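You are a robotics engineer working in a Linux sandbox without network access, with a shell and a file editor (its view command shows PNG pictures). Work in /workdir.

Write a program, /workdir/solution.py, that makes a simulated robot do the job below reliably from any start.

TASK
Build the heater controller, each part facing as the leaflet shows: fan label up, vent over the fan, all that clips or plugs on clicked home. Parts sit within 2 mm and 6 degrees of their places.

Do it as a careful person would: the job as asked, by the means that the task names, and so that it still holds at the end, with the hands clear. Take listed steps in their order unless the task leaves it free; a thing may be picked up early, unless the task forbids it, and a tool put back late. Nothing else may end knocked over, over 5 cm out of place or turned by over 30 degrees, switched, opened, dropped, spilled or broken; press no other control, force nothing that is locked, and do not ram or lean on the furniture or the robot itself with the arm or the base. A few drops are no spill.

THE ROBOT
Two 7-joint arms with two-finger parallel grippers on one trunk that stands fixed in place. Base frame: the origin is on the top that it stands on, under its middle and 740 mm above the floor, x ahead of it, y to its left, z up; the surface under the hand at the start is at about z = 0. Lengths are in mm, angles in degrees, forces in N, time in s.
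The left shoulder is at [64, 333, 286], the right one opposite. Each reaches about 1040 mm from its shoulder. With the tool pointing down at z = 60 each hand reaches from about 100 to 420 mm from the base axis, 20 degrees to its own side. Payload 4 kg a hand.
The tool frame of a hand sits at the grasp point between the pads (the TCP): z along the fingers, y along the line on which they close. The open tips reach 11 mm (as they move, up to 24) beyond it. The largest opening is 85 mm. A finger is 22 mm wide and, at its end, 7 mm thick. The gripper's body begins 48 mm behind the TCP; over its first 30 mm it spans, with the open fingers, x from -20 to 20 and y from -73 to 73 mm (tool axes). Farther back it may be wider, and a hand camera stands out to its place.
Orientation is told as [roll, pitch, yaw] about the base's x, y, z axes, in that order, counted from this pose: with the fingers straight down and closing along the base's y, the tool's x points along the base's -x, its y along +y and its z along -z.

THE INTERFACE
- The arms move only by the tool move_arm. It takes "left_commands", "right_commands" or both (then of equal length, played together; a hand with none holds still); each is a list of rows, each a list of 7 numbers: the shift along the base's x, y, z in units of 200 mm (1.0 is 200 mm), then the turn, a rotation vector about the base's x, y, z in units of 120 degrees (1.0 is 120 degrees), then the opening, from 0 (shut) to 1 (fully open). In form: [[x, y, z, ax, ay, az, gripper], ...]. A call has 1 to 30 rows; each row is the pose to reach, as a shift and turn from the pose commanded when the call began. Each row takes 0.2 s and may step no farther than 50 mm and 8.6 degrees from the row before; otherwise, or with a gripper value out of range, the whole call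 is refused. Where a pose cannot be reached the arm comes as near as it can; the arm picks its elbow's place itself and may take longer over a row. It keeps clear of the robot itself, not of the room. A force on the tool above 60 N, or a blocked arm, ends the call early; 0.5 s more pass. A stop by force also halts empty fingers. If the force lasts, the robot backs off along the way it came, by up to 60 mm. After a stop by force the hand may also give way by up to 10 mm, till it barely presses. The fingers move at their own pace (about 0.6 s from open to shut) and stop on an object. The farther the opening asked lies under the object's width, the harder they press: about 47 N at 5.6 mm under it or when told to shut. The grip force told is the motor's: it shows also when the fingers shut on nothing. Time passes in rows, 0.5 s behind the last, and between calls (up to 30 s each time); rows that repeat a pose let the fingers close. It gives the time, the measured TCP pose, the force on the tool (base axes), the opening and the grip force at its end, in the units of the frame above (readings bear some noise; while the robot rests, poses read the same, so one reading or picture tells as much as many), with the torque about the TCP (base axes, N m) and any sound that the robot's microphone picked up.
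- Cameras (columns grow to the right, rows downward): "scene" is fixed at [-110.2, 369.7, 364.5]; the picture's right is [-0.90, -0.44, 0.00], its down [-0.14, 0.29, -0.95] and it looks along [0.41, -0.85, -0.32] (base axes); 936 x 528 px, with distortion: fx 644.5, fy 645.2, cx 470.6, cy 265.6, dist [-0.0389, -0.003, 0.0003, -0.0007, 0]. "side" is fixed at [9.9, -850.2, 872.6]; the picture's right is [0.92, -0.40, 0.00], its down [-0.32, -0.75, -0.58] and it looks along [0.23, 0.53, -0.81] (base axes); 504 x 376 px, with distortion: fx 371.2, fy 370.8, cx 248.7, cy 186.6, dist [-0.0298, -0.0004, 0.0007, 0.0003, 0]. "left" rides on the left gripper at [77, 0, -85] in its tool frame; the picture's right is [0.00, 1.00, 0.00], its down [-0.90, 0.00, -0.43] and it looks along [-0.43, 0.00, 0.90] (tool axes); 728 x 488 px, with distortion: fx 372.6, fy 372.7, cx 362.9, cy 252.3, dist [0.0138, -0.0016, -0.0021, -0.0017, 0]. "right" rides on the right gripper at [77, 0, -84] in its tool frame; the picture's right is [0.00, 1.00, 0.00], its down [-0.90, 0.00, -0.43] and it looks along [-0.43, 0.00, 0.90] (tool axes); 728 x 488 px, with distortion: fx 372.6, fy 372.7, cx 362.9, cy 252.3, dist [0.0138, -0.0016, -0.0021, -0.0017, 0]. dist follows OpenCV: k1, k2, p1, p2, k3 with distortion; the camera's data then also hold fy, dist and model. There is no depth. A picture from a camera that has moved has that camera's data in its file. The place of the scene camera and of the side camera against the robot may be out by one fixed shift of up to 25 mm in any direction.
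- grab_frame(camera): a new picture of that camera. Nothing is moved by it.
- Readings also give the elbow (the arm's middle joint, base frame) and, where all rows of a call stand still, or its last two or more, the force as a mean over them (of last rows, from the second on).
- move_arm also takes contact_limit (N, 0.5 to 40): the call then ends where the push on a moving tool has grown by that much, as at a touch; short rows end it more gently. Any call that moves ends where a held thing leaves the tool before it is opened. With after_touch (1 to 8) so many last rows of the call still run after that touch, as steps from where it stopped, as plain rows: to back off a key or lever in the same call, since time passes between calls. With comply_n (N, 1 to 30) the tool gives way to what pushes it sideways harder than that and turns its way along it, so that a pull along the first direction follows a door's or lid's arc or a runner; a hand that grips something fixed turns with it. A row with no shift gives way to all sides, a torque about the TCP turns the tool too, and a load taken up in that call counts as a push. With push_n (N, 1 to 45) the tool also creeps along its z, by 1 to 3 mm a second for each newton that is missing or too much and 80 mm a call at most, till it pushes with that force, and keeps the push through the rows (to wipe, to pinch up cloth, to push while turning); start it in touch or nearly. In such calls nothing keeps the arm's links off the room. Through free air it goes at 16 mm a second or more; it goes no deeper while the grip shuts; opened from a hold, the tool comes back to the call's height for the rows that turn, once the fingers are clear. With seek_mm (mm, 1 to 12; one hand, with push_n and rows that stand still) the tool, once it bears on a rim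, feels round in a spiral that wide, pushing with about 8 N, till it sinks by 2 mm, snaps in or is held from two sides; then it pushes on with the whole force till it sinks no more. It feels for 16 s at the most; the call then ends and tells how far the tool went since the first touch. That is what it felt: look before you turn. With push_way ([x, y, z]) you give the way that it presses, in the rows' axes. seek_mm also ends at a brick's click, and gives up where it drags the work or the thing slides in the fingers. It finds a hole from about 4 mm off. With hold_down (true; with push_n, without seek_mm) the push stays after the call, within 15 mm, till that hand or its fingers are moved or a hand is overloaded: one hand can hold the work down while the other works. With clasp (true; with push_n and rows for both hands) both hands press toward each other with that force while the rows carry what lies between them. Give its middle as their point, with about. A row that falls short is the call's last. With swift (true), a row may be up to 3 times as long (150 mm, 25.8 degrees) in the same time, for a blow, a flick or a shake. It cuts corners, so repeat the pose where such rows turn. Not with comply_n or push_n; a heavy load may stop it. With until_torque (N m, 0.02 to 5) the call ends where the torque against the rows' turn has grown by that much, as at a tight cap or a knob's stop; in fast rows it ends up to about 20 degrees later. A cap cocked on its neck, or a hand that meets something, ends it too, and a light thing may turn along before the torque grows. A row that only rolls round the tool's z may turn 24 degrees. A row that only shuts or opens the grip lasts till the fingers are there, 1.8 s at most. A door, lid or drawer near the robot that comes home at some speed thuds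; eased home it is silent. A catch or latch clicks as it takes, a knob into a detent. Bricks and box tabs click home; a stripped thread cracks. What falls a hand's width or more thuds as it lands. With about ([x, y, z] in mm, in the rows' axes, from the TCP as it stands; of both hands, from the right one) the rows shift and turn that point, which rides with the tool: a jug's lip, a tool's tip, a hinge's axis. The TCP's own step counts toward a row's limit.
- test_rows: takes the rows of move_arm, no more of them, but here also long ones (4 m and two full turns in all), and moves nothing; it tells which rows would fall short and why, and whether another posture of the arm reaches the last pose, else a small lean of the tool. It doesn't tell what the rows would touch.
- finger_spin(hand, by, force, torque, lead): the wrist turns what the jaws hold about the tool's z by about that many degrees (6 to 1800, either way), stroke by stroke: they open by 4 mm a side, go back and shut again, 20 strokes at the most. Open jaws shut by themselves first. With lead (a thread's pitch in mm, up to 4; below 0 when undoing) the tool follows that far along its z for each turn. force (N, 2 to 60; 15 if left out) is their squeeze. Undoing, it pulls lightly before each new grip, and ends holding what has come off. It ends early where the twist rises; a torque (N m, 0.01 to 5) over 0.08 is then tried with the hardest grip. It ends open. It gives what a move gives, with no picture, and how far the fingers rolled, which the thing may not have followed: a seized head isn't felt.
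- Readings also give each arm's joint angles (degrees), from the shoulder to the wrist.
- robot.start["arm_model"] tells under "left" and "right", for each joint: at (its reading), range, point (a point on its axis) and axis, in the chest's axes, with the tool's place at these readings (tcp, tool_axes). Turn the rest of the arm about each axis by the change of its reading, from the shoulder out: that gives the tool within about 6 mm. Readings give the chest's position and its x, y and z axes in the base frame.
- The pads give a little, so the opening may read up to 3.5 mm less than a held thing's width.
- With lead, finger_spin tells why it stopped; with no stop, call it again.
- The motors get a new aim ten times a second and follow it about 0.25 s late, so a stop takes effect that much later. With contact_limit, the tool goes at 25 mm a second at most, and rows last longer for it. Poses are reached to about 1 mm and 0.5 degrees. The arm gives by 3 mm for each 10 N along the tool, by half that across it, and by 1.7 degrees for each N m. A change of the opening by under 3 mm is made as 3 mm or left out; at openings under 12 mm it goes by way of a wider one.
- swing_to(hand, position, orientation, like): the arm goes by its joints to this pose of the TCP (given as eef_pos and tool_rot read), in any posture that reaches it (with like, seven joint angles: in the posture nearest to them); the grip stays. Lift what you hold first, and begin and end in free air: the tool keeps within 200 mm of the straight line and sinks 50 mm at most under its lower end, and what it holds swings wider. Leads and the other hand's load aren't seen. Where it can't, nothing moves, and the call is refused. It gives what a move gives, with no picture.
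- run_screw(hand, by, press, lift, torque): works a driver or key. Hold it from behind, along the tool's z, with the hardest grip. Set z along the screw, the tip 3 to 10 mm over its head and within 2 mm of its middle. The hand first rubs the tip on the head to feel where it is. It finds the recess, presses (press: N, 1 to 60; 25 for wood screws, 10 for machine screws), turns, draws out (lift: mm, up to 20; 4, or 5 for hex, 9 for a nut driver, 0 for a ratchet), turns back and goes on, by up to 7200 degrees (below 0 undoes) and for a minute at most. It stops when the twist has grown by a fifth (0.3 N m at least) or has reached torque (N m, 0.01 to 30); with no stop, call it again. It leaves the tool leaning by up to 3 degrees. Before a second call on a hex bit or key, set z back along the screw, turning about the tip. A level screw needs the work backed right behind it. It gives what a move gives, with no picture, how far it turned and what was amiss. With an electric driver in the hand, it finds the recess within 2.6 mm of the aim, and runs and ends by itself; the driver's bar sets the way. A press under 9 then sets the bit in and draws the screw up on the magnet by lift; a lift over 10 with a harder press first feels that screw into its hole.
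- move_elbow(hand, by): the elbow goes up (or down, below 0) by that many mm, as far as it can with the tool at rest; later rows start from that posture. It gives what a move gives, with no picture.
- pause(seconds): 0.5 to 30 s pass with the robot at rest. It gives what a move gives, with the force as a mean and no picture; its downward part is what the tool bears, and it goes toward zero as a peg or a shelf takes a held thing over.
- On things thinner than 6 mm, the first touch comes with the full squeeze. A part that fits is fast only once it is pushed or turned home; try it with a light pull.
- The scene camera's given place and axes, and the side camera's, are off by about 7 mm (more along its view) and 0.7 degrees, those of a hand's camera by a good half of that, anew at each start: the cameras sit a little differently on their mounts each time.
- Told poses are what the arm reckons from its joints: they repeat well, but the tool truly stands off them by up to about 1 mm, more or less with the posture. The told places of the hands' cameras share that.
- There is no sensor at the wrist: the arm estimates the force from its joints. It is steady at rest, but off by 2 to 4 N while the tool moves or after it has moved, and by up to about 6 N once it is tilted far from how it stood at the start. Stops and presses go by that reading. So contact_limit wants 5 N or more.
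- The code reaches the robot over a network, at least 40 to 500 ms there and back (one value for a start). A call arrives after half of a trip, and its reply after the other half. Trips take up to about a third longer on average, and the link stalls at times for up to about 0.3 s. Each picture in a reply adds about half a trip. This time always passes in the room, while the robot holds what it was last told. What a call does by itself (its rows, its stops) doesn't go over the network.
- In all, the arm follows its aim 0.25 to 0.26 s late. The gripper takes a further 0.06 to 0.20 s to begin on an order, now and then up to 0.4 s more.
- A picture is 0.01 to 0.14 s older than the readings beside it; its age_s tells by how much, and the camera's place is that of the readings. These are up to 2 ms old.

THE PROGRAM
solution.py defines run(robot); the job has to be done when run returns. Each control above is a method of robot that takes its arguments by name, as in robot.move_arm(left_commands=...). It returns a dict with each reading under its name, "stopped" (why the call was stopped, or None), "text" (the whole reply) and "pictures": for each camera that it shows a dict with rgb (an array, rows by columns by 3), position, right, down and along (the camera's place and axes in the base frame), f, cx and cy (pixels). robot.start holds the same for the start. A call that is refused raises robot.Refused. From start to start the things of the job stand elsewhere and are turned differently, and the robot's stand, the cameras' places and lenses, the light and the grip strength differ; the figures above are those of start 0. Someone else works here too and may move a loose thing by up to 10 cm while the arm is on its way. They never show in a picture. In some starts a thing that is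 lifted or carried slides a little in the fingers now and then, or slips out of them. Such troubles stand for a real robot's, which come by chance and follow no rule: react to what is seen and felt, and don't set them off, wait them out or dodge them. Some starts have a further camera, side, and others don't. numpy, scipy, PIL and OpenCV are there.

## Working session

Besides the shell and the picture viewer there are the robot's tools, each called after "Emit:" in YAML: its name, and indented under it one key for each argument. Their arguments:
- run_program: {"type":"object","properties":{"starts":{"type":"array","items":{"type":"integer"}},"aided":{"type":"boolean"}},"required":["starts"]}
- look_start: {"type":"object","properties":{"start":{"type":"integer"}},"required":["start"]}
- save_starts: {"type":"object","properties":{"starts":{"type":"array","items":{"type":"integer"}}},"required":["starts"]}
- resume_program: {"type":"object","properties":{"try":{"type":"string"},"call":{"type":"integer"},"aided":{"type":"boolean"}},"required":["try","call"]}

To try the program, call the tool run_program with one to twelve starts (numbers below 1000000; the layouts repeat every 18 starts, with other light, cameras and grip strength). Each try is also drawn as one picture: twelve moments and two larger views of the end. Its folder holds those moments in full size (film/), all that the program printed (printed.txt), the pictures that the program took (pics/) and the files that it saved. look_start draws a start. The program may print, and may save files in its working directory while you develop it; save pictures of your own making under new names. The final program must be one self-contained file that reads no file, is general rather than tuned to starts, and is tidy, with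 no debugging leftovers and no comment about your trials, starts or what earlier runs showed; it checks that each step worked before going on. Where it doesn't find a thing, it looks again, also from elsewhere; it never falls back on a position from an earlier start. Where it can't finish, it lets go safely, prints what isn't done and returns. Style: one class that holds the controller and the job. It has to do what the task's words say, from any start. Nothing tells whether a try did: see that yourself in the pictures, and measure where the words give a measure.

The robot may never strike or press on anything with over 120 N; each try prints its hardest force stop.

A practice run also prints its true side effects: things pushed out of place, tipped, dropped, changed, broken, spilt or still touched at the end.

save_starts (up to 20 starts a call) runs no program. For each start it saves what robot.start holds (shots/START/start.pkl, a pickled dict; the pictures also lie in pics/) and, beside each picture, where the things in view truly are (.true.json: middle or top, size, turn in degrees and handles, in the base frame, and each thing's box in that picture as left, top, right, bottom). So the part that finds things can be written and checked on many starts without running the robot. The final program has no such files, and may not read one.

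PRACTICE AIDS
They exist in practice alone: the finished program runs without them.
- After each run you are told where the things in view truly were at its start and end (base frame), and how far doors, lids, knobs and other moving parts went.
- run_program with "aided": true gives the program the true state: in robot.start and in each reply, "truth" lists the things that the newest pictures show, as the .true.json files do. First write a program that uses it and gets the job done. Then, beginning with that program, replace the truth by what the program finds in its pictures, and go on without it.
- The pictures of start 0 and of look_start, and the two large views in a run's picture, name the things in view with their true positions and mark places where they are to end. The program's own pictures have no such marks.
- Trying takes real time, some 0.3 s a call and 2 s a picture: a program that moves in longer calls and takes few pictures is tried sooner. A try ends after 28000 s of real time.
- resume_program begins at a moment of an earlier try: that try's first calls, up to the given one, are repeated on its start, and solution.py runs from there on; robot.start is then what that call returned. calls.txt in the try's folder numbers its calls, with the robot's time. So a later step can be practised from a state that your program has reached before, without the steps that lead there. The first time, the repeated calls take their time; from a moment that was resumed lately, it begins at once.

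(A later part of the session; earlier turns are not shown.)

```bash
cd /workdir && sed -n 1,430p dev/p_job.py
```

```text
# ---------------------------------------------------------------- the job

HANDS = ('left', 'right')
SEAT_TILTS = (0, 6, -6, 12, -12, 18, -18, 25, -25, 32, -32)
PICK_TILTS = SEAT_TILTS + (39, -39, 45, -45, 51, 57)
CRAMPED = (np.inf, 3.0, 1.2, 0.3, 0.0)
LOOK_HEIGHT, HOVER = 45.0, 38.0
KIT_RADIUS = 470.0
# Where an idle hand may wait: how far out from its shoulder, and how high.
PARKING = ((460, 230), (380, 230), (440, 450), (400, 345), (320, 200))
# Stretched farther from its shoulder, an arm gives up before it presses firmly.
FIRM_REACH = 580.0
# An elbow stays this far from the wall, and may wander this far in a row.
ELBOW_SPARE, ELBOW_STEP = 110.0, 35.0
WITH_HEIGHT = np.eye(6)[[0, 1, 2, 5]]
# Where to aim, along and across the fingers, when a part does not go in at once.
PROBES = [(0, 0), (0.9, 0), (-0.9, 0), (0, 0.9), (0, -0.9), (1.8, 0), (-1.8, 0)]
# Forces: a part rests in its seat; it is stuck on the rim; the fingers still hold it; the firmest press.
SEATED, STUCK, HELD, FIRM = 9.0, 16.0, 26.0, 49.0


class Builder:
    """Builds the heater controller. A step that goes wrong raises RuntimeError."""

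    def __init__(self, robot):
        self.robot, self.state = robot, robot.start
        self.grip = dict.fromkeys(HANDS, 85.0)
        self.mount = {hand: inverse(self.tool(hand)) @ told_camera(robot.start['pictures'][hand]) for hand in HANDS}
        self.white = dict.fromkeys(HANDS)
        self.parked = set()
        self.things, self.fixtures = [], []
        self.last_seen, self.refuted = {}, []
        self.failed, self.dead_ends, self.blocked, self.reviewed = [], [], 0, False
        self.ground, self.on_bench, self.held = np.full(GRID_SHAPE, WALL, np.float32), None, None

    # ---- moving

    def tool(self, hand):
        R = Rotation.from_euler('xyz', self.state[hand + '_tool_rot'], degrees=True).as_matrix()
        return pose(R, self.state[hand + '_eef_pos']) @ DOWN

    def force(self, hand):
        return np.array(self.state[hand + '_force'], float)

    def rows(self, hand, poses):
        start, rows, last = self.tool(hand), [], np.zeros(3)
        for P in poses:
            vector = rotation_vector(P @ inverse(start))
            other_way = vector * (1 - 360 / max(np.linalg.norm(vector), 1e-9))
            last = min((vector, other_way), key=lambda v, last=last: np.linalg.norm(v - last))
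            rows.append([*((P[:3, 3] - start[:3, 3]) / 200).tolist(), *(last / 120).tolist(), self.grip[hand] / 85])
        return {hand + '_commands': rows}

    def play(self, hand, poses, **options):
        """Move through poses; tells whether nothing stopped the arm."""
        self.parked.discard(hand)
        poses = [P for ends in zip([self.tool(hand)] + poses, poses) for P in line(*ends, 48)]
        for first in range(0, len(poses), 20):
            self.state = self.robot.move_arm(**self.rows(hand, poses[first:first + 20]), **options)
            if self.state['stopped']:
                return False
        return True

    def follow(self, hand, poses, **options):
        """Move through poses that have to be reached."""
        for _ in range(2):
            if not self.play(hand, poses, **options):
                raise RuntimeError(f'the {hand} arm was stopped: {self.state["stopped"]}')
            distance, angle = apart(self.tool(hand), poses[-1])
            if distance < 3 and angle < 2:
                return
            if distance > 20 or angle > 7:
                break
            poses = poses[-1:] * 2
        raise RuntimeError(f'the {hand} arm fell short')

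    def glide(self, hand, goal, exact=False, **options):
        """Move straight to a pose; if exact, take out what error is left."""
        self.follow(hand, line(self.tool(hand), goal) + [goal] * 2 * exact, **options)
        for _ in range(3 * exact):
            if np.linalg.norm((self.tool(hand) - goal)[:2, 3]) > 0.35 or apart(self.tool(hand), goal)[1] > 0.3:
                self.follow(hand, [goal] * 3)

    def set_grip(self, hand, opening):
        self.grip[hand] = float(np.clip(opening, 0, 85))
        self.play(hand, [self.tool(hand)] * 3)

    def from_other_arm(self, hand, P):
        """How far a hand at P is from the other arm as that stands."""
        other = HANDS[hand == 'left']
        joints = [SHOULDERS[other], self.state[other + '_elbow'], *apply(self.tool(other), [(0, 0, -WRIST), (0, 0, 0)])]
        middles = np.concatenate([np.linspace(*ends, 12) for ends in zip(joints, joints[1:])])
        radii = np.repeat([60, 60, 125], 12)
        return (cdist(apply(P, hand_points(50)[::4]), middles[2:]) - radii[2:]).min()

    def past_other_arm(self, hand, ways):
        """Those of these ways that keep clear of the other arm."""
        least = min(0, self.from_other_arm(hand, self.tool(hand)) - 5)
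        return (way for way in islice(ways, 28) if all(self.from_other_arm(hand, P) >= least for P in way[::-1]))

    def can_follow(self, hand, poses):
        picks = np.unique(np.linspace(0, len(poses) - 1, 30).round().astype(int))
        try:
            reply = self.robot.test_rows(**self.rows(hand, [poses[k] for k in picks]))
        except self.robot.Refused:
            return False
        return hand + ' hand would fall short' not in reply

    def scene(self, *without):
        """The known things that stand somewhere, as models with their poses."""
        return [(t.kind.solids, t.T) for t in self.things if not any(t is other for other in without)] + self.fixtures

    def maps(self, *without):
        return terrain(self.ground, self.scene(*without) + [(POSTS, np.eye(4))])

    def ways_to(self, hand, goal, opening):
        points = hand_points(round(max(self.state[hand + '_finger_gap'], opening)))
        if self.held and self.held.hand == hand:
            points = np.r_[points, apply(self.held.T, part_points(self.held.name))]
        return routes(hand, self.tool(hand), goal, points, self.maps())

    def elbow_room(self, hand):
        """How much nearer to the wall an elbow may come; infinite if it cannot reach the wall."""
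        if from_wall(self.ground, SHOULDERS[hand]) > UPPER_ARM + ELBOW_SPARE:
            return np.inf
        return from_wall(self.ground, self.state[hand + '_elbow']) - ELBOW_SPARE

    def has_drifted(self, hand):
        """Whether an elbow is no longer over the line from the shoulder to the wrist."""
        aside = turn('z', heading(wrist_of(hand, self.tool(hand))[0]))[:3, 1]
        return (abs(aside @ (self.state[hand + '_elbow'] - SHOULDERS[hand])) > np.clip(self.elbow_room(hand), 25, 70)
                or abs(self.state[hand + '_joint angles'][2]) > 45)

    def unwatched_rows(self, hand):
        """For how many rows an elbow may be left to wander, which it does fastest while the wrist is straight."""
        rows, spare = 6 if self.has_drifted(hand) else 20, self.elbow_room(hand)
        if np.isfinite(spare):
            rows = min(rows, max(2, spare / ELBOW_STEP), (abs(self.state[hand + '_joint angles'][5]) - 25) / 6)
        return max(1, int(rows))

    def raise_elbow(self, hand):
        if self.has_drifted(hand):
            self.state = self.robot.move_elbow(hand=hand, by=150)

    def is_twisted(self, hand):
        joints = self.state[hand + '_joint angles']
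        return joints[1] < 0 or abs(joints[2]) > 75 or abs(joints[4]) > 115

    def untwist(self, hand):
        """Swing an arm, high over the bench, into its usual posture with no joint turned round."""
        self.park(HANDS[hand == 'left'])
        start, maps = self.tool(hand), self.maps()
        self.play(hand, line(start, shift(z=max(0, 330 - start[2, 3])) @ start))
        spots = [(azimuth, round_shoulder(hand, radius, azimuth, 350))
                 for azimuth in range(-90, 91, 15) for radius in (430, 370)]
        spots = [(azimuth, position) for azimuth, position in spots if room(maps, position + RING * (280, 280, 0))
                 and self.from_other_arm(hand, stance(position, azimuth + 180)) > 80]
        for azimuth, position in sorted(spots, key=lambda spot: np.linalg.norm(spot[1] - start[:3, 3]))[:8]:
            try:
                self.state = self.robot.swing_to(
                    hand=hand, position=position.tolist(), orientation=[0, 0, wrap(azimuth + 180)],
                    like=[azimuth * (1 if hand == 'right' else -1), 18, 0, 78, 0, 84, 0])
                return
            except self.robot.Refused:
                continue

    def try_travel(self, hand, goal, opening=None):
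        """Go to a pose over whatever stands in the way, if the arm can; tells whether it did."""
        ways = islice(self.past_other_arm(hand, self.ways_to(hand, goal, opening or 0)), 6)
        poses = next((way for way in ways if self.can_follow(hand, way)), None)
        if not poses:
            return False
        if opening is not None:
            self.grip[hand] = opening
        while poses:
            count = self.unwatched_rows(hand)
            self.follow(hand, poses[:count])
            self.raise_elbow(hand)
            poses = poses[count:]
        return True

    def travel(self, hand, goal, opening=None):
        if not self.try_travel(hand, goal, opening):
            raise RuntimeError(f'there is no free way for the {hand} hand')

    def park(self, hand):
        """Take an arm as far out of the other's way as the room allows."""
        if hand in self.parked:
            return
        maps, present = self.maps(), np.clip(wrist_of(hand, self.tool(hand))[1], -90, 90)
        azimuths = np.array([90, 65, 40, 15, -10, -18, -25, -32, -40, -55]) * (1 if hand == 'left' else -1)
        for azimuth, roll, (radius, z) in product(azimuths, (present, 0, 90, -90), PARKING):
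            P = stance(round_shoulder(hand, radius, azimuth, z), azimuth + 180 + roll)
            if room(maps, apply(P, hand_points(85)), 12) > 2 and self.try_travel(hand, P):
                break
        self.parked.add(hand)

    def push(self, hand, goal, entry, force):
        """Feel the way down to a pose, press till a snap, a force or the arm's limit, and take the load off again.
        Gives the height that is left, whether it snapped, and whether it is stuck on the rim."""
        start, rest = self.tool(hand)[:3, 3], self.force(hand)
        asked, load, height = np.zeros(3), np.zeros(3), start[2] - goal[2, 3]
        touch, snapped, stuck = -np.inf, False, False
        while not snapped and height > -4 and load[2] < (STUCK if stuck else force) and asked[2] > -entry - 70:
            free = load[2] < 3 and 2 < height < entry - 2.5
            step = np.append(0.1 * load[:2] * (np.hypot(*load[:2]) > 3), -min(height + 1, 8) if free else -2.2)
            if not self.play(hand, [shift(*step) @ self.tool(hand)]):
                if load[2] > HELD:
                    return height, self.heard_snap(), False
                raise RuntimeError(f'the {hand} arm was stopped: {self.state["stopped"]}')
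            asked += step
            load, height = self.force(hand) - rest, self.tool(hand)[2, 3] - goal[2, 3]
            touch = max(touch, height) if load[2] > 2.5 else -np.inf
            snapped = self.heard_snap()
            stuck = not snapped and height > entry - 1.8 > 0 and touch - height < 1.2
            self.trace('step', height, load, self.state.get('heard'))
        lag = asked - (self.tool(hand)[:3, 3] - start)
        self.play(hand, line(self.tool(hand), shift(*-lag) @ self.tool(hand), 6))
        self.trace('pushed', hand, goal, rest)
        return height, snapped or self.heard_snap(), stuck

    def heard_snap(self):
        return any(sound in str(self.state.get('heard')) for sound in ('snap', 'click'))

    # ---- seeing

    def look(self, hand):
        self.state = self.robot.pause(seconds=0.5)
        picture = self.robot.grab_frame(camera=hand)['pictures'][hand]
        view = make_view(picture, self.tool(hand) @ self.mount[hand], self.white[hand])
        view.hand, view.tool, view.gap = hand, self.tool(hand), self.state[hand + '_finger_gap']
        view.blind = [(POSTS, np.eye(4)), (np.r_[finger_solids(view.gap), KNUCKLES], view.tool)]
        if self.held:
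            view.blind.append((self.held.kind.solids, self.tool(self.held.hand) @ self.held.T))
        self.white[hand] = view.white
        return view

    def survey(self):
        """Look all round with both hands, find the parts, and learn the cameras and the ground."""
        views = []
        for hand in HANDS:
            start = self.tool(hand)
            out = start[:3, 3] - SHOULDERS[hand]
            lookout = round_shoulder(hand, np.clip(np.hypot(*out[:2]), 370, 430), heading(out), 370)
            self.glide(hand, pose(start[:3, :3], lookout))
        for hand in HANDS:
            start = self.tool(hand)
            side = np.copysign(1, self.state[hand + '_joint angles'][6] * (1 if hand == 'right' else -1))
            for roll in range(145, -146, -58):
                self.glide(hand, stance(start[:3, 3], heading(wrist_of(hand, start)[0]) + 180 + side * roll))
                views.append(self.look(hand))
        # Close neighbours are told apart only once the cameras are known, so this is done twice.
        for _ in range(2):
            self.take_stock(sight_things(views, KINDS))
            for hand in HANDS:
                self.mount[hand] = adjust(self.things, [v for v in views if v.hand == hand], self.mount[hand])
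        self.ground, self.on_bench = foreign_heights(views, self.scene())

    def take_stock(self, found):
        """Keep the likeliest things of each kind, as many as the job needs."""
        self.things = [t for t in found if t.name == 'base'][:1]
        found = sorted((t for t in found if self.credit(t) > 0.45), key=self.credit, reverse=True)
        self.things = [t for name, kind in KINDS.items() for t in [t for t in found if t.name == name][:kind.count]]
        for thing in self.things:
            thing.doubtful = self.credit(thing) < 0.52
        self.trace('extra', found)

    def credit(self, thing):
        """How much a sighting counts: less far from the base, where other work lies, or if it was false before."""
        middle = middle_of(thing.kind.solids, thing.T)
        far = max([np.linalg.norm(middle - base.T[:3, 3]) - KIT_RADIUS for base in self.known('base')] + [0])
        if np.linalg.norm(middle[:2] - self.last_seen.get(thing.name, np.full(3, np.inf))[:2]) < 150:
            far = 0
        refuted = sum(name == thing.name and np.linalg.norm(middle - place) < 25 for name, place in self.refuted)
        return thing.score - min(far / 200, 0.3) - (refuted > 1)

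    def known(self, name):
        return [t for t in self.things if t.name == name]

    def loose(self, name):
        return [t for t in self.things if t.name == name and not t.seat]

    def seated(self, name=None):
        return [t for t in self.things if t.seat and name in (None, t.name)]

    def forget(self, thing):
        self.things = [t for t in self.things if t is not thing]
        self.last_seen[thing.name] = thing.T[:3, 3]

    def is_on_work(self, thing):
        base = self.seated('base')[0]
        middle = apply(inverse(base.T), middle_of(thing.kind.solids, thing.T))
        return (np.abs(middle) < bounds(base.kind.solids)[1])[:2].all()

    def assembly(self):
        """What is built so far, as one model in the frame of the controller's base."""
        frame = inverse(self.seated('base')[0].T)
        return np.concatenate([t.kind.solids + np.r_[(frame @ t.T)[:3, 3], np.zeros(5)] for t in self.seated()])

    def move_assembly(self, T):
        motion = T @ np.linalg.inv(self.seated('base')[0].T)
        for thing in self.seated():
            thing.T = motion @ thing.T

    def refit(self, thing, view):
        """Measure a loose part near where it is expected; tells whether it is there."""
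        free = ON_BENCH[:2] if thing.kind.turns == ROUND and abs(thing.T[2, 2]) > 0.9 else ON_BENCH
        score, T = locate(view, thing.kind.solids, thing.T, self.scene(thing), free)
        self.trace('refit', thing.name, view, thing.kind.solids, thing.T, T, self.scene(thing), score)
        there = score > (0.2 if thing.inspected else 0.4)
        if there:
            thing.T = T
        return there

    def refit_assembly(self, view, host='base'):
        """Measure what is built, and then the host of the next part; tells whether it is there."""
        solids, base, others = self.assembly(), self.seated('base')[0], self.scene(*self.seated())
        score, T = locate(view, solids, base.T, others)
        raised, _ = refine([view], solids, T, others, (2.5, 2), WITH_HEIGHT)
        self.trace('refit', 'assembly', view, solids, base.T, raised, others, score)
        if score < (0.26 if np.less(apart(T, base.T), 2.5).all() else 0.4):
            return False
        self.move_assembly(raised if abs(raised[2, 3]) < 2 else T)
        for thing in self.seated(host) if host != 'base' else ():
            T, quality = refine([view], thing.kind.solids, thing.T, self.scene(thing), (2.5, 2))
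            self.trace('refit', host, view, thing.kind.solids, thing.T, T, self.scene(thing), quality)
            if quality > 0.4 and apart(T, thing.T)[0] < 1.2:
                thing.T = T
        return True

    def is_foreign(self, point):
        i, j = cells(point)
        return self.ground[i, j] > 0 or not self.on_bench[i // 4, j // 4]

    def notice(self, view):
        """Take note of parts that lie where none was known; tells whether there are any."""
        names = [name for name, kind in KINDS.items() if len(self.seated(name)) < kind.count]
        found = [t for t in sight_things([view], names, self.scene(), True, self.is_foreign) if self.credit(t) > 0.5]
        self.things += found
        self.trace('noticed', found, view)
        return bool(found)

    def look_at(self, point, height, used):
        """A picture of a place from above, with the hand turned unlike the used yaws; or None."""
        choices = []
        for hand in [self.held.hand] if self.held else HANDS:
            for yaw in range(0, 360, 20):
                for back in (30, 90, 150) if all(abs(wrap(yaw - other)) > 70 for other in used) else ():
                    P = stance((*point[:2], height), yaw) @ shift(back)
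                    cost = (strain(hand, P) + back / 60 + 2 * (hand in self.parked) + 5 * self.is_twisted(hand)
                            + abs(wrist_of(hand, P)[1] - wrist_of(hand, self.tool(hand))[1]) / 200)
                    choices.append((cost, hand, yaw, P))
        maps = self.maps()
        choices = [c for c in choices if np.isfinite(c[0]) and room(maps, apply(c[3], hand_points(85)), 12) > 2]
        for _, hand, yaw, P in sorted(choices, key=lambda c: c[0])[:8]:
            self.park(HANDS[hand == 'left'])
            if self.try_travel(hand, P, None if self.held else 85.0):
                used.append(yaw)
                return self.look(hand)
        return None

    def views_round(self, point, height):
        """Pictures of a place from several sides, and then of the bench ever farther from it."""
        spots = grid_points(4)[self.on_bench & (self.ground[2::4, 2::4] == 0)]
        spots = spots[np.min([np.linalg.norm((spots - s)[:, :2], axis=1) for s in SHOULDERS.values()], axis=0) < 750]
        spots = spots[np.linalg.norm(spots - point, axis=1).argsort()]
        for count in (3,) + (2,) * 14:
            used = []
            for _ in range(count):
                view = self.look_at(point, height, used)
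                if view:
                    yield view
            spots = spots[np.linalg.norm((spots - point)[:, :2], axis=1) > 0.9 * height]
            if not len(spots):
                break
            point, height = spots[0], max(height, 240)

    def inspect(self, thing):
        """Look at a doubtful part from three sides, and settle how it lies or forget it; tells whether it is there."""
        solids, used = thing.kind.solids, []
        middle = middle_of(solids, thing.T)
        height = middle[2] + 75 + size_of(solids).max() / 2
        views = [self.look_at(middle, height + lift, used) for lift in (0, 0, 0, 70, 70) if len(used) < 3]
        views = [view for view in views if view]
        score, T = identify(views, thing.name, thing.T, self.scene(thing)) if views else (0, None)
        self.trace('inspected', thing, views, score, T)
        if score > 0.42:
            thing.T, thing.doubtful, thing.inspected = T, False, True
            self.ground = cleared(self.ground, views, solids, T)
        else:
            self.things = [t for t in self.things if t is not thing]
            self.refuted.append((thing.name, middle))
            if thing.name not in self.last_seen:
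                self.ground = terrain(self.ground, [(solids, thing.T)])[0]
        return score > 0.42

    def search(self, name):
        """Look for one more part of a kind, first where one was last."""
        count = len(self.known(name))
        start = self.last_seen.get(name, np.mean([t.T[:3, 3] for t in self.things], axis=0))
        for view in self.views_round(start, 150 + size_of(KINDS[name].solids).max() / 2):
            self.notice(view)
            for thing in self.known(name)[count:]:
                self.inspect(thing)
            if len(self.known(name)) > count:
                return
            scene = self.scene()
            for thing in sight_things([view], [name], scene, True)[:2] + sight_by_colour(view, name, scene)[:3]:
                if self.credit(thing) > (0.52 if self.is_foreign(thing.T[:3, 3]) else 0.3):
                    self.trace('noticed', [thing], view)
                    self.things.append(thing)
                    if self.inspect(thing):
                        return
        raise RuntimeError(f'no {name} is to be seen')

    def measure_assembly(self, view, host='base'):
        if not self.refit_assembly(view, host):
            self.search_assembly()
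            raise RuntimeError('the base was not where it had been')

    def search_assembly(self):
        solids, base = self.assembly(), self.seated('base')[0]
        others = self.scene(*self.seated())
        for view in self.views_round(base.T[:3, 3], 280):
            if self.refit_assembly(view):
                return
            for middle, area in blobs(~view.bench & ~hidden(view, view.blind + others)):
                score, T = recognise(view, solids, middle, area, rests('base'), others)
```

```bash
cd /workdir && sed -n 430,850p dev/p_job.py
```

```text
                score, T = recognise(view, solids, middle, area, rests('base'), others)
                if score > 0.45:
                    self.move_assembly(T)
                    return
        raise RuntimeError('the base is not to be seen')

    def trace(self, *_):
        pass

    # ---- planning

    @staticmethod
    def options(candidates, maps, caution=1.0):
        """Those of these grasps for which there is room, each with a hand that reaches it, cheapest first."""
        found = []
        for way in candidates:
            strains = [max(strain(hand, way.P), strain(hand, shift(z=OVER_PARTS) @ way.P)) for hand in HANDS]
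            if np.isfinite(min(strains)):
                cost = (caution * CRAMPED[room(maps, apply(way.P, grasp_points(way.width, way.spare)))]
                        + abs(way.tilt) / 40 + abs(way.offset) / 10)
                found += [SimpleNamespace(hand=hand, cost=cost + s, **vars(way))
                          for hand, s in zip(HANDS, strains) if np.isfinite(cost + s)]
        return sorted(found, key=lambda o: o.cost)

    def seat_pose(self, thing, seat):
        return self.seated(thing.kind.host)[0].T @ shift(*seat)

    def plans(self, thing, seat):
        """Ways to take a part to its seat, or to a free spot from where it can go there."""
        kind, maps = thing.kind, self.maps(thing)
        ends = self.options(grasps(kind, self.seat_pose(thing, seat), SEAT_TILTS), maps, 0.35)
        if not ends:
            return []
        plans = []
        for take in self.options(grasps(kind, thing.T, PICK_TILTS), maps):
            cost = take.cost + 0.5 * (take.hand in self.parked)
            if thing.T[2, 2] > 0.82 and not (thing.name == 'hood' and thing.T[2, 3] > 1):
                for end in ends:
                    spin = end.direction - take.direction
                    if ((end.hand, end.tilt, end.offset) == (take.hand, take.tilt, take.offset)
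                            and spin * kind.turns % 360 == 0):
                        turning = abs(wrist_of(end.hand, end.P)[1] - wrist_of(take.hand, take.P)[1]) / 400
                        turning += 0.8 * (thing.name in LYING and spin != 0)
                        plans.append(SimpleNamespace(thing=thing, take=take, goal=end.P, spin=spin,
                                                     cost=cost + end.cost + abs(take.tilt) / 8 + turning))
            for roll, up in rolls(take, thing.T):
                wobble = bool(roll) * np.abs(up[:2]) @ size_of(kind.solids)[:2] / 10
                plans.append(SimpleNamespace(
                    thing=thing, take=take, goal=None, roll=roll, then=ends[0],
                    cost=cost + ends[0].cost + 5 * (2 - up[2]) + wobble + abs(take.tilt + roll - 6) / 40))
        return plans

    def plans_aside(self, thing):
        """Ways to take a part, gripped anyhow and even from under the trunk's plate, to a free spot."""
        kind = thing.kind
        candidates = grasps(kind, thing.T, SEAT_TILTS) if thing.name in WIDE else rough_grasps(kind, thing.T)
        maps = terrain(self.ground, self.scene(thing) + [(POSTS[:-1], np.eye(4))])
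        return [SimpleNamespace(thing=thing, take=take, goal=None, roll=0, then=None, cost=take.cost)
                for take in self.options(filter(clears_plate, candidates), maps)]

    def free_spots(self, held, tilt, start, maps, then=None):
        """Tool poses that set a part down where there is room to take it again, best first."""
        solids, hand = held.kind.solids, held.hand
        points, heights = grid_points(4), maps[0][2::4, 2::4]
        size = np.linalg.norm(size_of(solids)) / 2
        clear, wide = (4 * CELL * cv2.distanceTransform((self.on_bench & (heights < limit)).astype(np.uint8),
                                                        cv2.DIST_L2, 5) - size for limit in (1, 70))
        merit = np.minimum(clear, 55) / 8 + np.minimum(wide, 150) / 40
        for user, P in [(hand, start)] + ([(then.hand, then.P)] if then else []):
            out = (points - SHOULDERS[user]).transpose(2, 0, 1)
            merit -= (np.linalg.norm(points - P[:3, 3], axis=2) / 300 + behind_pole(user, out) / 2
                      + np.maximum(np.abs(np.hypot(*out[:2]) - 470) - 140, 0) / 8)
        merit[clear < 12 - 0.3 * size] = -np.inf
        found = [(np.inf, None)]
        for _ in range(10):
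            spot = np.unravel_index(merit.argmax(), merit.shape)
            for yaw in range(0, 360, 20):
                P = stance((0, 0, 0), yaw, tilt)
                P = shift(*(points[spot] - middle_of(solids, P @ held.T))[:2]) @ touching_down(P, held)
                cost = (strain(hand, P) + CRAMPED[room(maps, apply(P, grasp_points(held.width)))] - merit[spot]
                        + abs(wrist_of(hand, P)[1] - wrist_of(hand, start)[1]) / 200)
                T = P @ held.T
                if cost >= found[-1][0] or room(maps, apply(shift(z=2) @ T, part_points(held.name))) < 4:
                    continue
                if any(apart(U, T)[0] < 50 and apart(nearest_alike(held.kind, U, T), T)[1] < 35
                       for U in self.dead_ends + ([start @ held.T] if then else [])):
                    continue
                if T[2, 2] < 0.9:
                    cost += min((o.cost for o in self.options(grasps(held.kind, T, (-39, 51)), maps)
                                 if any(roll for roll, _ in rolls(o, T))), default=np.inf)
                found = sorted(found + [(cost, P)], key=lambda f: f[0])[:8]
            merit[np.linalg.norm(points - points[spot], axis=2) < 40] = -np.inf
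        return [P for cost, P in found if np.isfinite(cost)]

    def choose(self, plans):
        """The cheapest of these plans that an arm can really carry out; or None."""
        failed = list(self.failed)
        for plan in sorted(plans, key=lambda p: p.cost):
            thing, take, hand = plan.thing, plan.take, plan.take.hand
            plan.direct = plan.goal is not None
            ends = [take.P] + [plan.goal] * plan.direct
            alike = [tried for other, tried in failed if other == hand and len(tried) == len(ends)]
            if len(failed) > 30 or any(np.max(list(map(apart, ends, tried))) < 25 for tried in alike):
                continue
            failed.append((hand, ends))
            maps = self.maps(thing)
            plan.held = SimpleNamespace(name=thing.name, kind=thing.kind, hand=hand, width=take.width,
                                        T=inverse(take.P) @ thing.T)
            overhung = not room(maps, apply(take.P, grasp_points(take.width, take.spare)))
            plan.way_out = -80 * take.P[:3, 2] if overhung else np.array([0, 0, LOOK_HEIGHT])
            hover = shift(*plan.way_out) @ take.P
            if not any(self.ways_to(hand, hover, take.width + take.spare)):
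                continue
            goals = ([plan.goal] if plan.direct
                     else self.free_spots(plan.held, take.tilt + plan.roll, take.P, maps, plan.then))
            load = np.r_[hand_points(round(take.width)), apply(plan.held.T, part_points(thing.name))]
            for k, goal in enumerate(goals[:5]):
                if any(routes(hand, hover, shift(z=HOVER) @ goal, load, maps)):
                    self.park(HANDS[hand == 'left'])
                    legs = (self.ways_to(hand, hover, take.width + take.spare),
                            routes(hand, hover, shift(z=HOVER) @ goal, load, maps))
                    way, carry = (next(self.past_other_arm(hand, leg), None) for leg in legs)
                    if way and carry and self.can_follow(hand, way + [take.P] * 4 + carry + [goal] * 4):
                        plan.ends, plan.goal, plan.spots = ends, goal, goals[k:]
                        return plan
        return None

    # ---- handling

    def pick(self, plan):
        """Look at the part from close by, and take it if all is as the plan has it."""
        thing, take, held, hand = plan.thing, plan.take, plan.held, plan.take.hand
        self.travel(hand, shift(*plan.way_out) @ take.P, take.width + take.spare)
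        view = self.look(hand)
        there = self.refit(thing, view)
        if not there:
            self.forget(thing)
        P = thing.T @ inverse(held.T)
        if self.notice(view) or not there or np.greater(apart(P, take.P), 7).any():
            return False
        self.glide(hand, shift(*0.55 * plan.way_out) @ P)
        self.glide(hand, P, exact=True, contact_limit=15)
        off = inverse(self.tool(hand)) @ P
        held.T = twist(np.r_[off[:3, 3], rotation_vector(off)] * [1, 0, 1, 0, 1, 0]) @ held.T
        self.set_grip(hand, 0)
        if thing.name == 'board' and thing.T[2, 3] > 6 and 'board' not in self.last_seen:
            self.fixtures.append((BOARD_REST, thing.T))
        self.forget(thing)
        self.held, held.origin = held, [P] * bool(apply(thing.T, corners(thing.kind.solids))[:, 2].min() < 1)
        if not self.is_gripped():
            raise RuntimeError('the fingers did not close on it')
        self.glide(hand, shift(*plan.way_out) @ P)
        return True

    def is_gripped(self):
        return -4.5 < self.state[self.held.hand + '_finger_gap'] - self.held.width < 1.5

    def check_hold(self, view):
        """See that the part is still as the fingers took it."""
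        if not self.is_gripped():
            raise RuntimeError('it is no longer in the fingers')
        expected = view.tool @ self.held.T
        T, quality = fit_in_hand(view, self.held.kind.solids, expected, self.scene())
        slide = (T - expected)[:3, 3] @ view.tool[:3, 0]
        self.trace('held', view, T, quality, slide)
        if not -2.4 < slide < 1.5 or quality < 0.22:
            raise RuntimeError('it has slid in the fingers')

    def let_go(self, T, **notes):
        """Open the fingers from a part that stands at T, and rise."""
        held, self.held = self.held, None
        self.things.append(part(held.name, T, hand=held.hand, tool=inverse(T) @ self.tool(held.hand), **notes))
        self.set_grip(held.hand, held.width + SPARE - 2)
        self.glide(held.hand, shift(z=LOOK_HEIGHT) @ self.tool(held.hand))

    def set_down(self, goals, doubtful):
        """Put the held part on the bench, at the first of these tool poses that the arm reaches."""
        held, solids = self.held, self.held.kind.solids
        goal = next((P for P in goals if self.try_travel(held.hand, shift(z=HOVER) @ P)), None)
        if goal is None:
            raise RuntimeError('there is no free spot for it')
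        view = self.look(held.hand)
        self.trace('staged', view)
        if self.notice(view) or not self.is_gripped():
            raise RuntimeError('something lies near the free spot')
        self.glide(held.hand, shift(z=7) @ touching_down(goal, held))
        self.push(held.hand, touching_down(goal, held), 0, 5)
        T = self.tool(held.hand) @ held.T
        self.let_go(resting(solids, squared(T), *middle_of(solids, T)[:2]), doubtful=doubtful)

    def insert(self, plan, seat):
        held, hand, kind = self.held, self.held.hand, self.held.kind
        self.travel(hand, shift(z=HOVER) @ plan.goal)
        view = self.look(hand)
        for along, across in PROBES:
            self.check_hold(view)
            if held.name != 'hood':
                self.measure_assembly(view, kind.host)
            goal = self.seat_pose(held, seat) @ turn('z', plan.spin) @ inverse(held.T)
            goal = shift(*(turn('z', yaw_of(goal))[:2, :2] @ (along, across))) @ goal
            self.glide(hand, shift(z=kind.entry + 8) @ goal, contact_limit=15)
            self.glide(hand, shift(z=kind.entry + 2.5) @ goal, exact=True)
            self.trace('aim', hand, goal)
            height, snapped, stuck = self.push(hand, goal, kind.entry, HELD if kind.snaps else SEATED)
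            if height < -3.5 and not snapped:
                raise RuntimeError('it has missed its seat')
            if not snapped and (stuck or (height > 3.5 and not kind.snaps)):
                self.glide(hand, shift(z=kind.entry + 14) @ goal)
                view = self.look(hand)
                if not kind.snaps or held.name == 'hood' or not self.is_gripped() or self.refit_assembly(view):
                    continue
                stuck = True
            if stuck:
                # It went in as the load came off, and the work now hangs from it.
                self.glide(hand, shift(z=3) @ goal, contact_limit=15)
                self.push(hand, goal, 0, 5)
            return self.let_go(self.seat_pose(held, seat), seat=seat, clicked=snapped)
        raise RuntimeError('it does not go in')

    def reach_top(self, thing, used):
        """Bring shut fingers over a seated part, clear of its neighbours and unlike the used ways.
        Gives the way, with the tool's pose on the part told in the part's frame; or None."""
        def cost(way):
            stretch = max(0, np.linalg.norm((way.P[:3, 3] - SHOULDERS[way.hand])[:2]) - FIRM_REACH)
            return (way.cost + abs(way.tilt) / 15 + apart(way.P, self.tool(way.hand))[1] / 150
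                    + 3 * (way.hand != thing.hand) + len(used) * stretch / 8)

        sunk = shift(z=-2.5) @ thing.T
        maps = terrain(self.ground, self.scene(thing) + [(POSTS, np.eye(4)), (thing.kind.solids, shift(z=-1.5) @ sunk)])
        ways = [way for way in self.options(presses(thing.kind, sunk, SEAT_TILTS), maps, 0.35)
                if (way.hand, way.direction) not in used]
        for way in sorted(ways, key=cost)[:16]:
            self.park(HANDS[way.hand == 'left'])
            self.set_grip(way.hand, 0)
            if self.try_travel(way.hand, shift(z=HOVER) @ way.P):
                used.append((way.hand, way.direction))
                way.P = inverse(sunk) @ way.P
                return way
        return None

    def press_home(self, thing):
        """Press on a part with shut fingers till it snaps, or twice harder than any catch needs."""
        hand, used, height, firm = thing.hand, [], None, 0
        while len(used) < 4 and firm < 2 and not thing.clicked:
            way = self.reach_top(thing, used)
            if way is None:
                break
            if way.hand != hand:
                hand = way.hand
                self.measure_assembly(self.look(hand))
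            goal = thing.T @ way.P
            self.glide(hand, shift(z=18) @ goal)
            self.glide(hand, shift(z=6) @ goal, exact=True, contact_limit=15)
            height, thing.clicked, _ = self.push(hand, goal, 8, FIRM)
            firm += not self.state['stopped']
            self.glide(hand, shift(z=HOVER) @ goal)
        if height is None:
            raise RuntimeError('there is no way to press it home')
        if not thing.clicked and abs(height + 1) > 2:
            thing.T, thing.seat, thing.doubtful = shift(z=height) @ thing.T, None, True
            raise RuntimeError('it does not go home')
        if not thing.clicked:
            print(f'The {thing.name} is pressed home, but no click was heard.')

    def sits_right(self, thing, view):
        solids, others = thing.kind.solids, self.scene(thing)
        T, quality = refine([view], solids, thing.T, others, (6, 3, 2),
                            ON_BENCH[:2] if thing.kind.turns == ROUND else ON_BENCH, True)
        score = agreement(view, solids, T, others)
        self.trace('seated', thing, view, T, quality, score)
        if thing.name in POCKETED:
            return min(score, quality) > 0.35 and np.less(apart(T, thing.T), (1.4, 3.5)).all()
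        return score > 0.35 and np.less(apart(T, thing.T), (3.5, 7)).all()

    def secure(self, thing):
        """See that a part that was put in sits in its seat, and press it home."""
        above = shift(z=LOOK_HEIGHT) @ thing.T @ thing.tool
        if apart(self.tool(thing.hand), above)[0] > 5:
            self.park(HANDS[thing.hand == 'left'])
            self.travel(thing.hand, above, 40.0)
        view = self.look(thing.hand)
        self.measure_assembly(view)
        if not self.sits_right(thing, view) and not thing.clicked:
            self.forget(thing)
            raise RuntimeError('it is not in its seat')
        if thing.kind.snaps and not thing.clicked:
            self.press_home(thing)
        thing.checked = True

    def review(self, view):
        """Tell whether the parts in the pockets still sit right; one that does not show needs a look of its own."""
        pocketed = [t for t in self.seated() if t.name in POCKETED and not self.reviewed]
        for thing in pocketed:
            shown = share_seen(view, thing.kind.solids, thing.T, self.scene(thing)) > 0.4
            thing.checked = shown and self.sits_right(thing, view)
        self.reviewed = True
        return all(thing.checked for thing in pocketed)

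    def recover(self):
        """After trouble: rise, and put down what is still held or note where it was lost."""
        held = self.held
        if held and not self.is_gripped():
            self.held, self.reviewed, self.last_seen[held.name] = None, False, self.tool(held.hand)[:3, 3]
            self.set_grip(held.hand, max(self.state[held.hand + '_finger_gap'] + 4, held.width + 4))
        for hand in HANDS:
            if self.tool(hand)[2, 3] < 100:
                self.play(hand, line(self.tool(hand), shift(z=40) @ self.tool(hand)))
            self.raise_elbow(hand)
        if self.held:
            start = self.tool(held.hand)
            upright = squared(start @ held.T) @ inverse(held.T)
            self.set_down(self.free_spots(held, tilt_of(upright), start, self.maps()) + held.origin, doubtful=True)

    def bring(self, name, seat):
        """Take a part to its seat, or one step nearer to that."""
        for hand in filter(self.is_twisted, HANDS):
            self.untwist(hand)
        for thing in self.loose(name):
            if thing.doubtful:
                self.inspect(thing)
        if len(self.known(name)) < KINDS[name].count:
            self.search(name)
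        # A part that has fallen onto the work goes first, before others hem it in.
        things = [t for t in self.loose(name) if self.is_on_work(t)] or self.loose(name)
        plan = self.choose(p for thing in things for p in self.plans(thing, seat)) or self.make_room(things)
        hand = plan.take.hand
        self.trace('plan', plan)
        if name == 'hood' and plan.direct:
            # The hood will hide the base and all that is on it from the camera.
            self.travel(hand, shift(z=HOVER) @ plan.goal, 85.0)
            view = self.look(hand)
            self.measure_assembly(view)
            if not self.review(view):
                return None
        self.failed.append((hand, plan.ends))
        if not self.pick(plan):
            return self.failed.pop()
        if plan.direct:
            return self.insert(plan, seat)
        if not plan.roll:
            self.dead_ends.append(plan.thing.T)
        return self.set_down(plan.spots, doubtful=plan.roll != 0 and name not in LYING)

    def make_room(self, things):
        """Where there is no way to bring any of these parts: give a plan that moves one or a neighbour aside,
        or, every other time, start afresh with both arms and with what is doubtful."""
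        self.failed, self.blocked = [], self.blocked + 1
        if self.blocked % 2:
            loose = [t for t in self.things if not t.seat and not t.doubtful]
            own = np.concatenate([apply(t.T, part_points(t.name)) for t in things])
            gaps = [cdist(apply(t.T, part_points(t.name)), own).min() for t in loose]
            for gap, thing in sorted(zip(gaps, loose), key=lambda pair: pair[0]):
                plan = gap < 40 and self.choose(self.plans_aside(thing))
                if plan:
                    return plan
        for hand in HANDS:
            self.untwist(hand)
        for thing in things + [t for t in self.things if t.doubtful]:
            self.inspect(thing)
        raise RuntimeError('there is no way to take it there')

    def open_seats(self):
        """The seats that are still to be filled, in the leaflet's order."""
        return [(name, seat) for name, kind in KINDS.items() for seat in kind.seats
                if not any(t.seat == seat and t.checked for t in self.seated(name))]

    def fit(self, name, seat):
        """Work on a seat till it is filled or an earlier one needs attention."""
        trouble, troubles = None, []
        self.failed, self.dead_ends, self.blocked = [], [], 0
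        for _ in range(30):
            try:
                if trouble:
                    self.recover()
                    trouble = None
                placed = [t for t in self.seated(name) if t.seat == seat]
                self.secure(placed[0]) if placed else self.bring(name, seat)
                if self.open_seats()[:1] != [(name, seat)]:
                    return
            except (RuntimeError, ValueError, self.robot.Refused) as error:
                trouble = str(error)
                self.trace('TROUBLE', error)
                print(f'Trouble with the {name}: {trouble}.')
                troubles.append(trouble)
                if troubles.count(trouble) > 4:
                    break
        raise RuntimeError(f'the {name}: {trouble or "it keeps getting away"}')

    def build(self):
        self.survey()
        if not self.known('base'):
            self.search('base')
        self.known('base')[0].seat = (0, 0, 0)
        while self.open_seats():
            self.fit(*self.open_seats()[0])

    def stand_back(self):
        """Put down what is still held, and take both hands clear."""
        for step in (self.recover, self.release, lambda: self.park('left'), lambda: self.park('right')):
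            with suppress(RuntimeError, ValueError, self.robot.Refused):
                step()

    def release(self):
        """Lower a part for which no free spot was found onto what is under it, and let go."""
        if self.held:
            start = self.tool(self.held.hand)
            self.play(self.held.hand, line(start, touching_down(start, self.held)), contact_limit=6)
            self.let_go(self.tool(self.held.hand) @ self.held.T)


def run(robot):
    builder = Builder(robot)
    try:
        builder.build()
        print('The heater controller is built.')
    except (RuntimeError, ValueError, robot.Refused) as error:
        print(f'Stopped: {error}. Not fitted: {", ".join(name for name, _ in builder.open_seats())}.')
    builder.stand_back()
```

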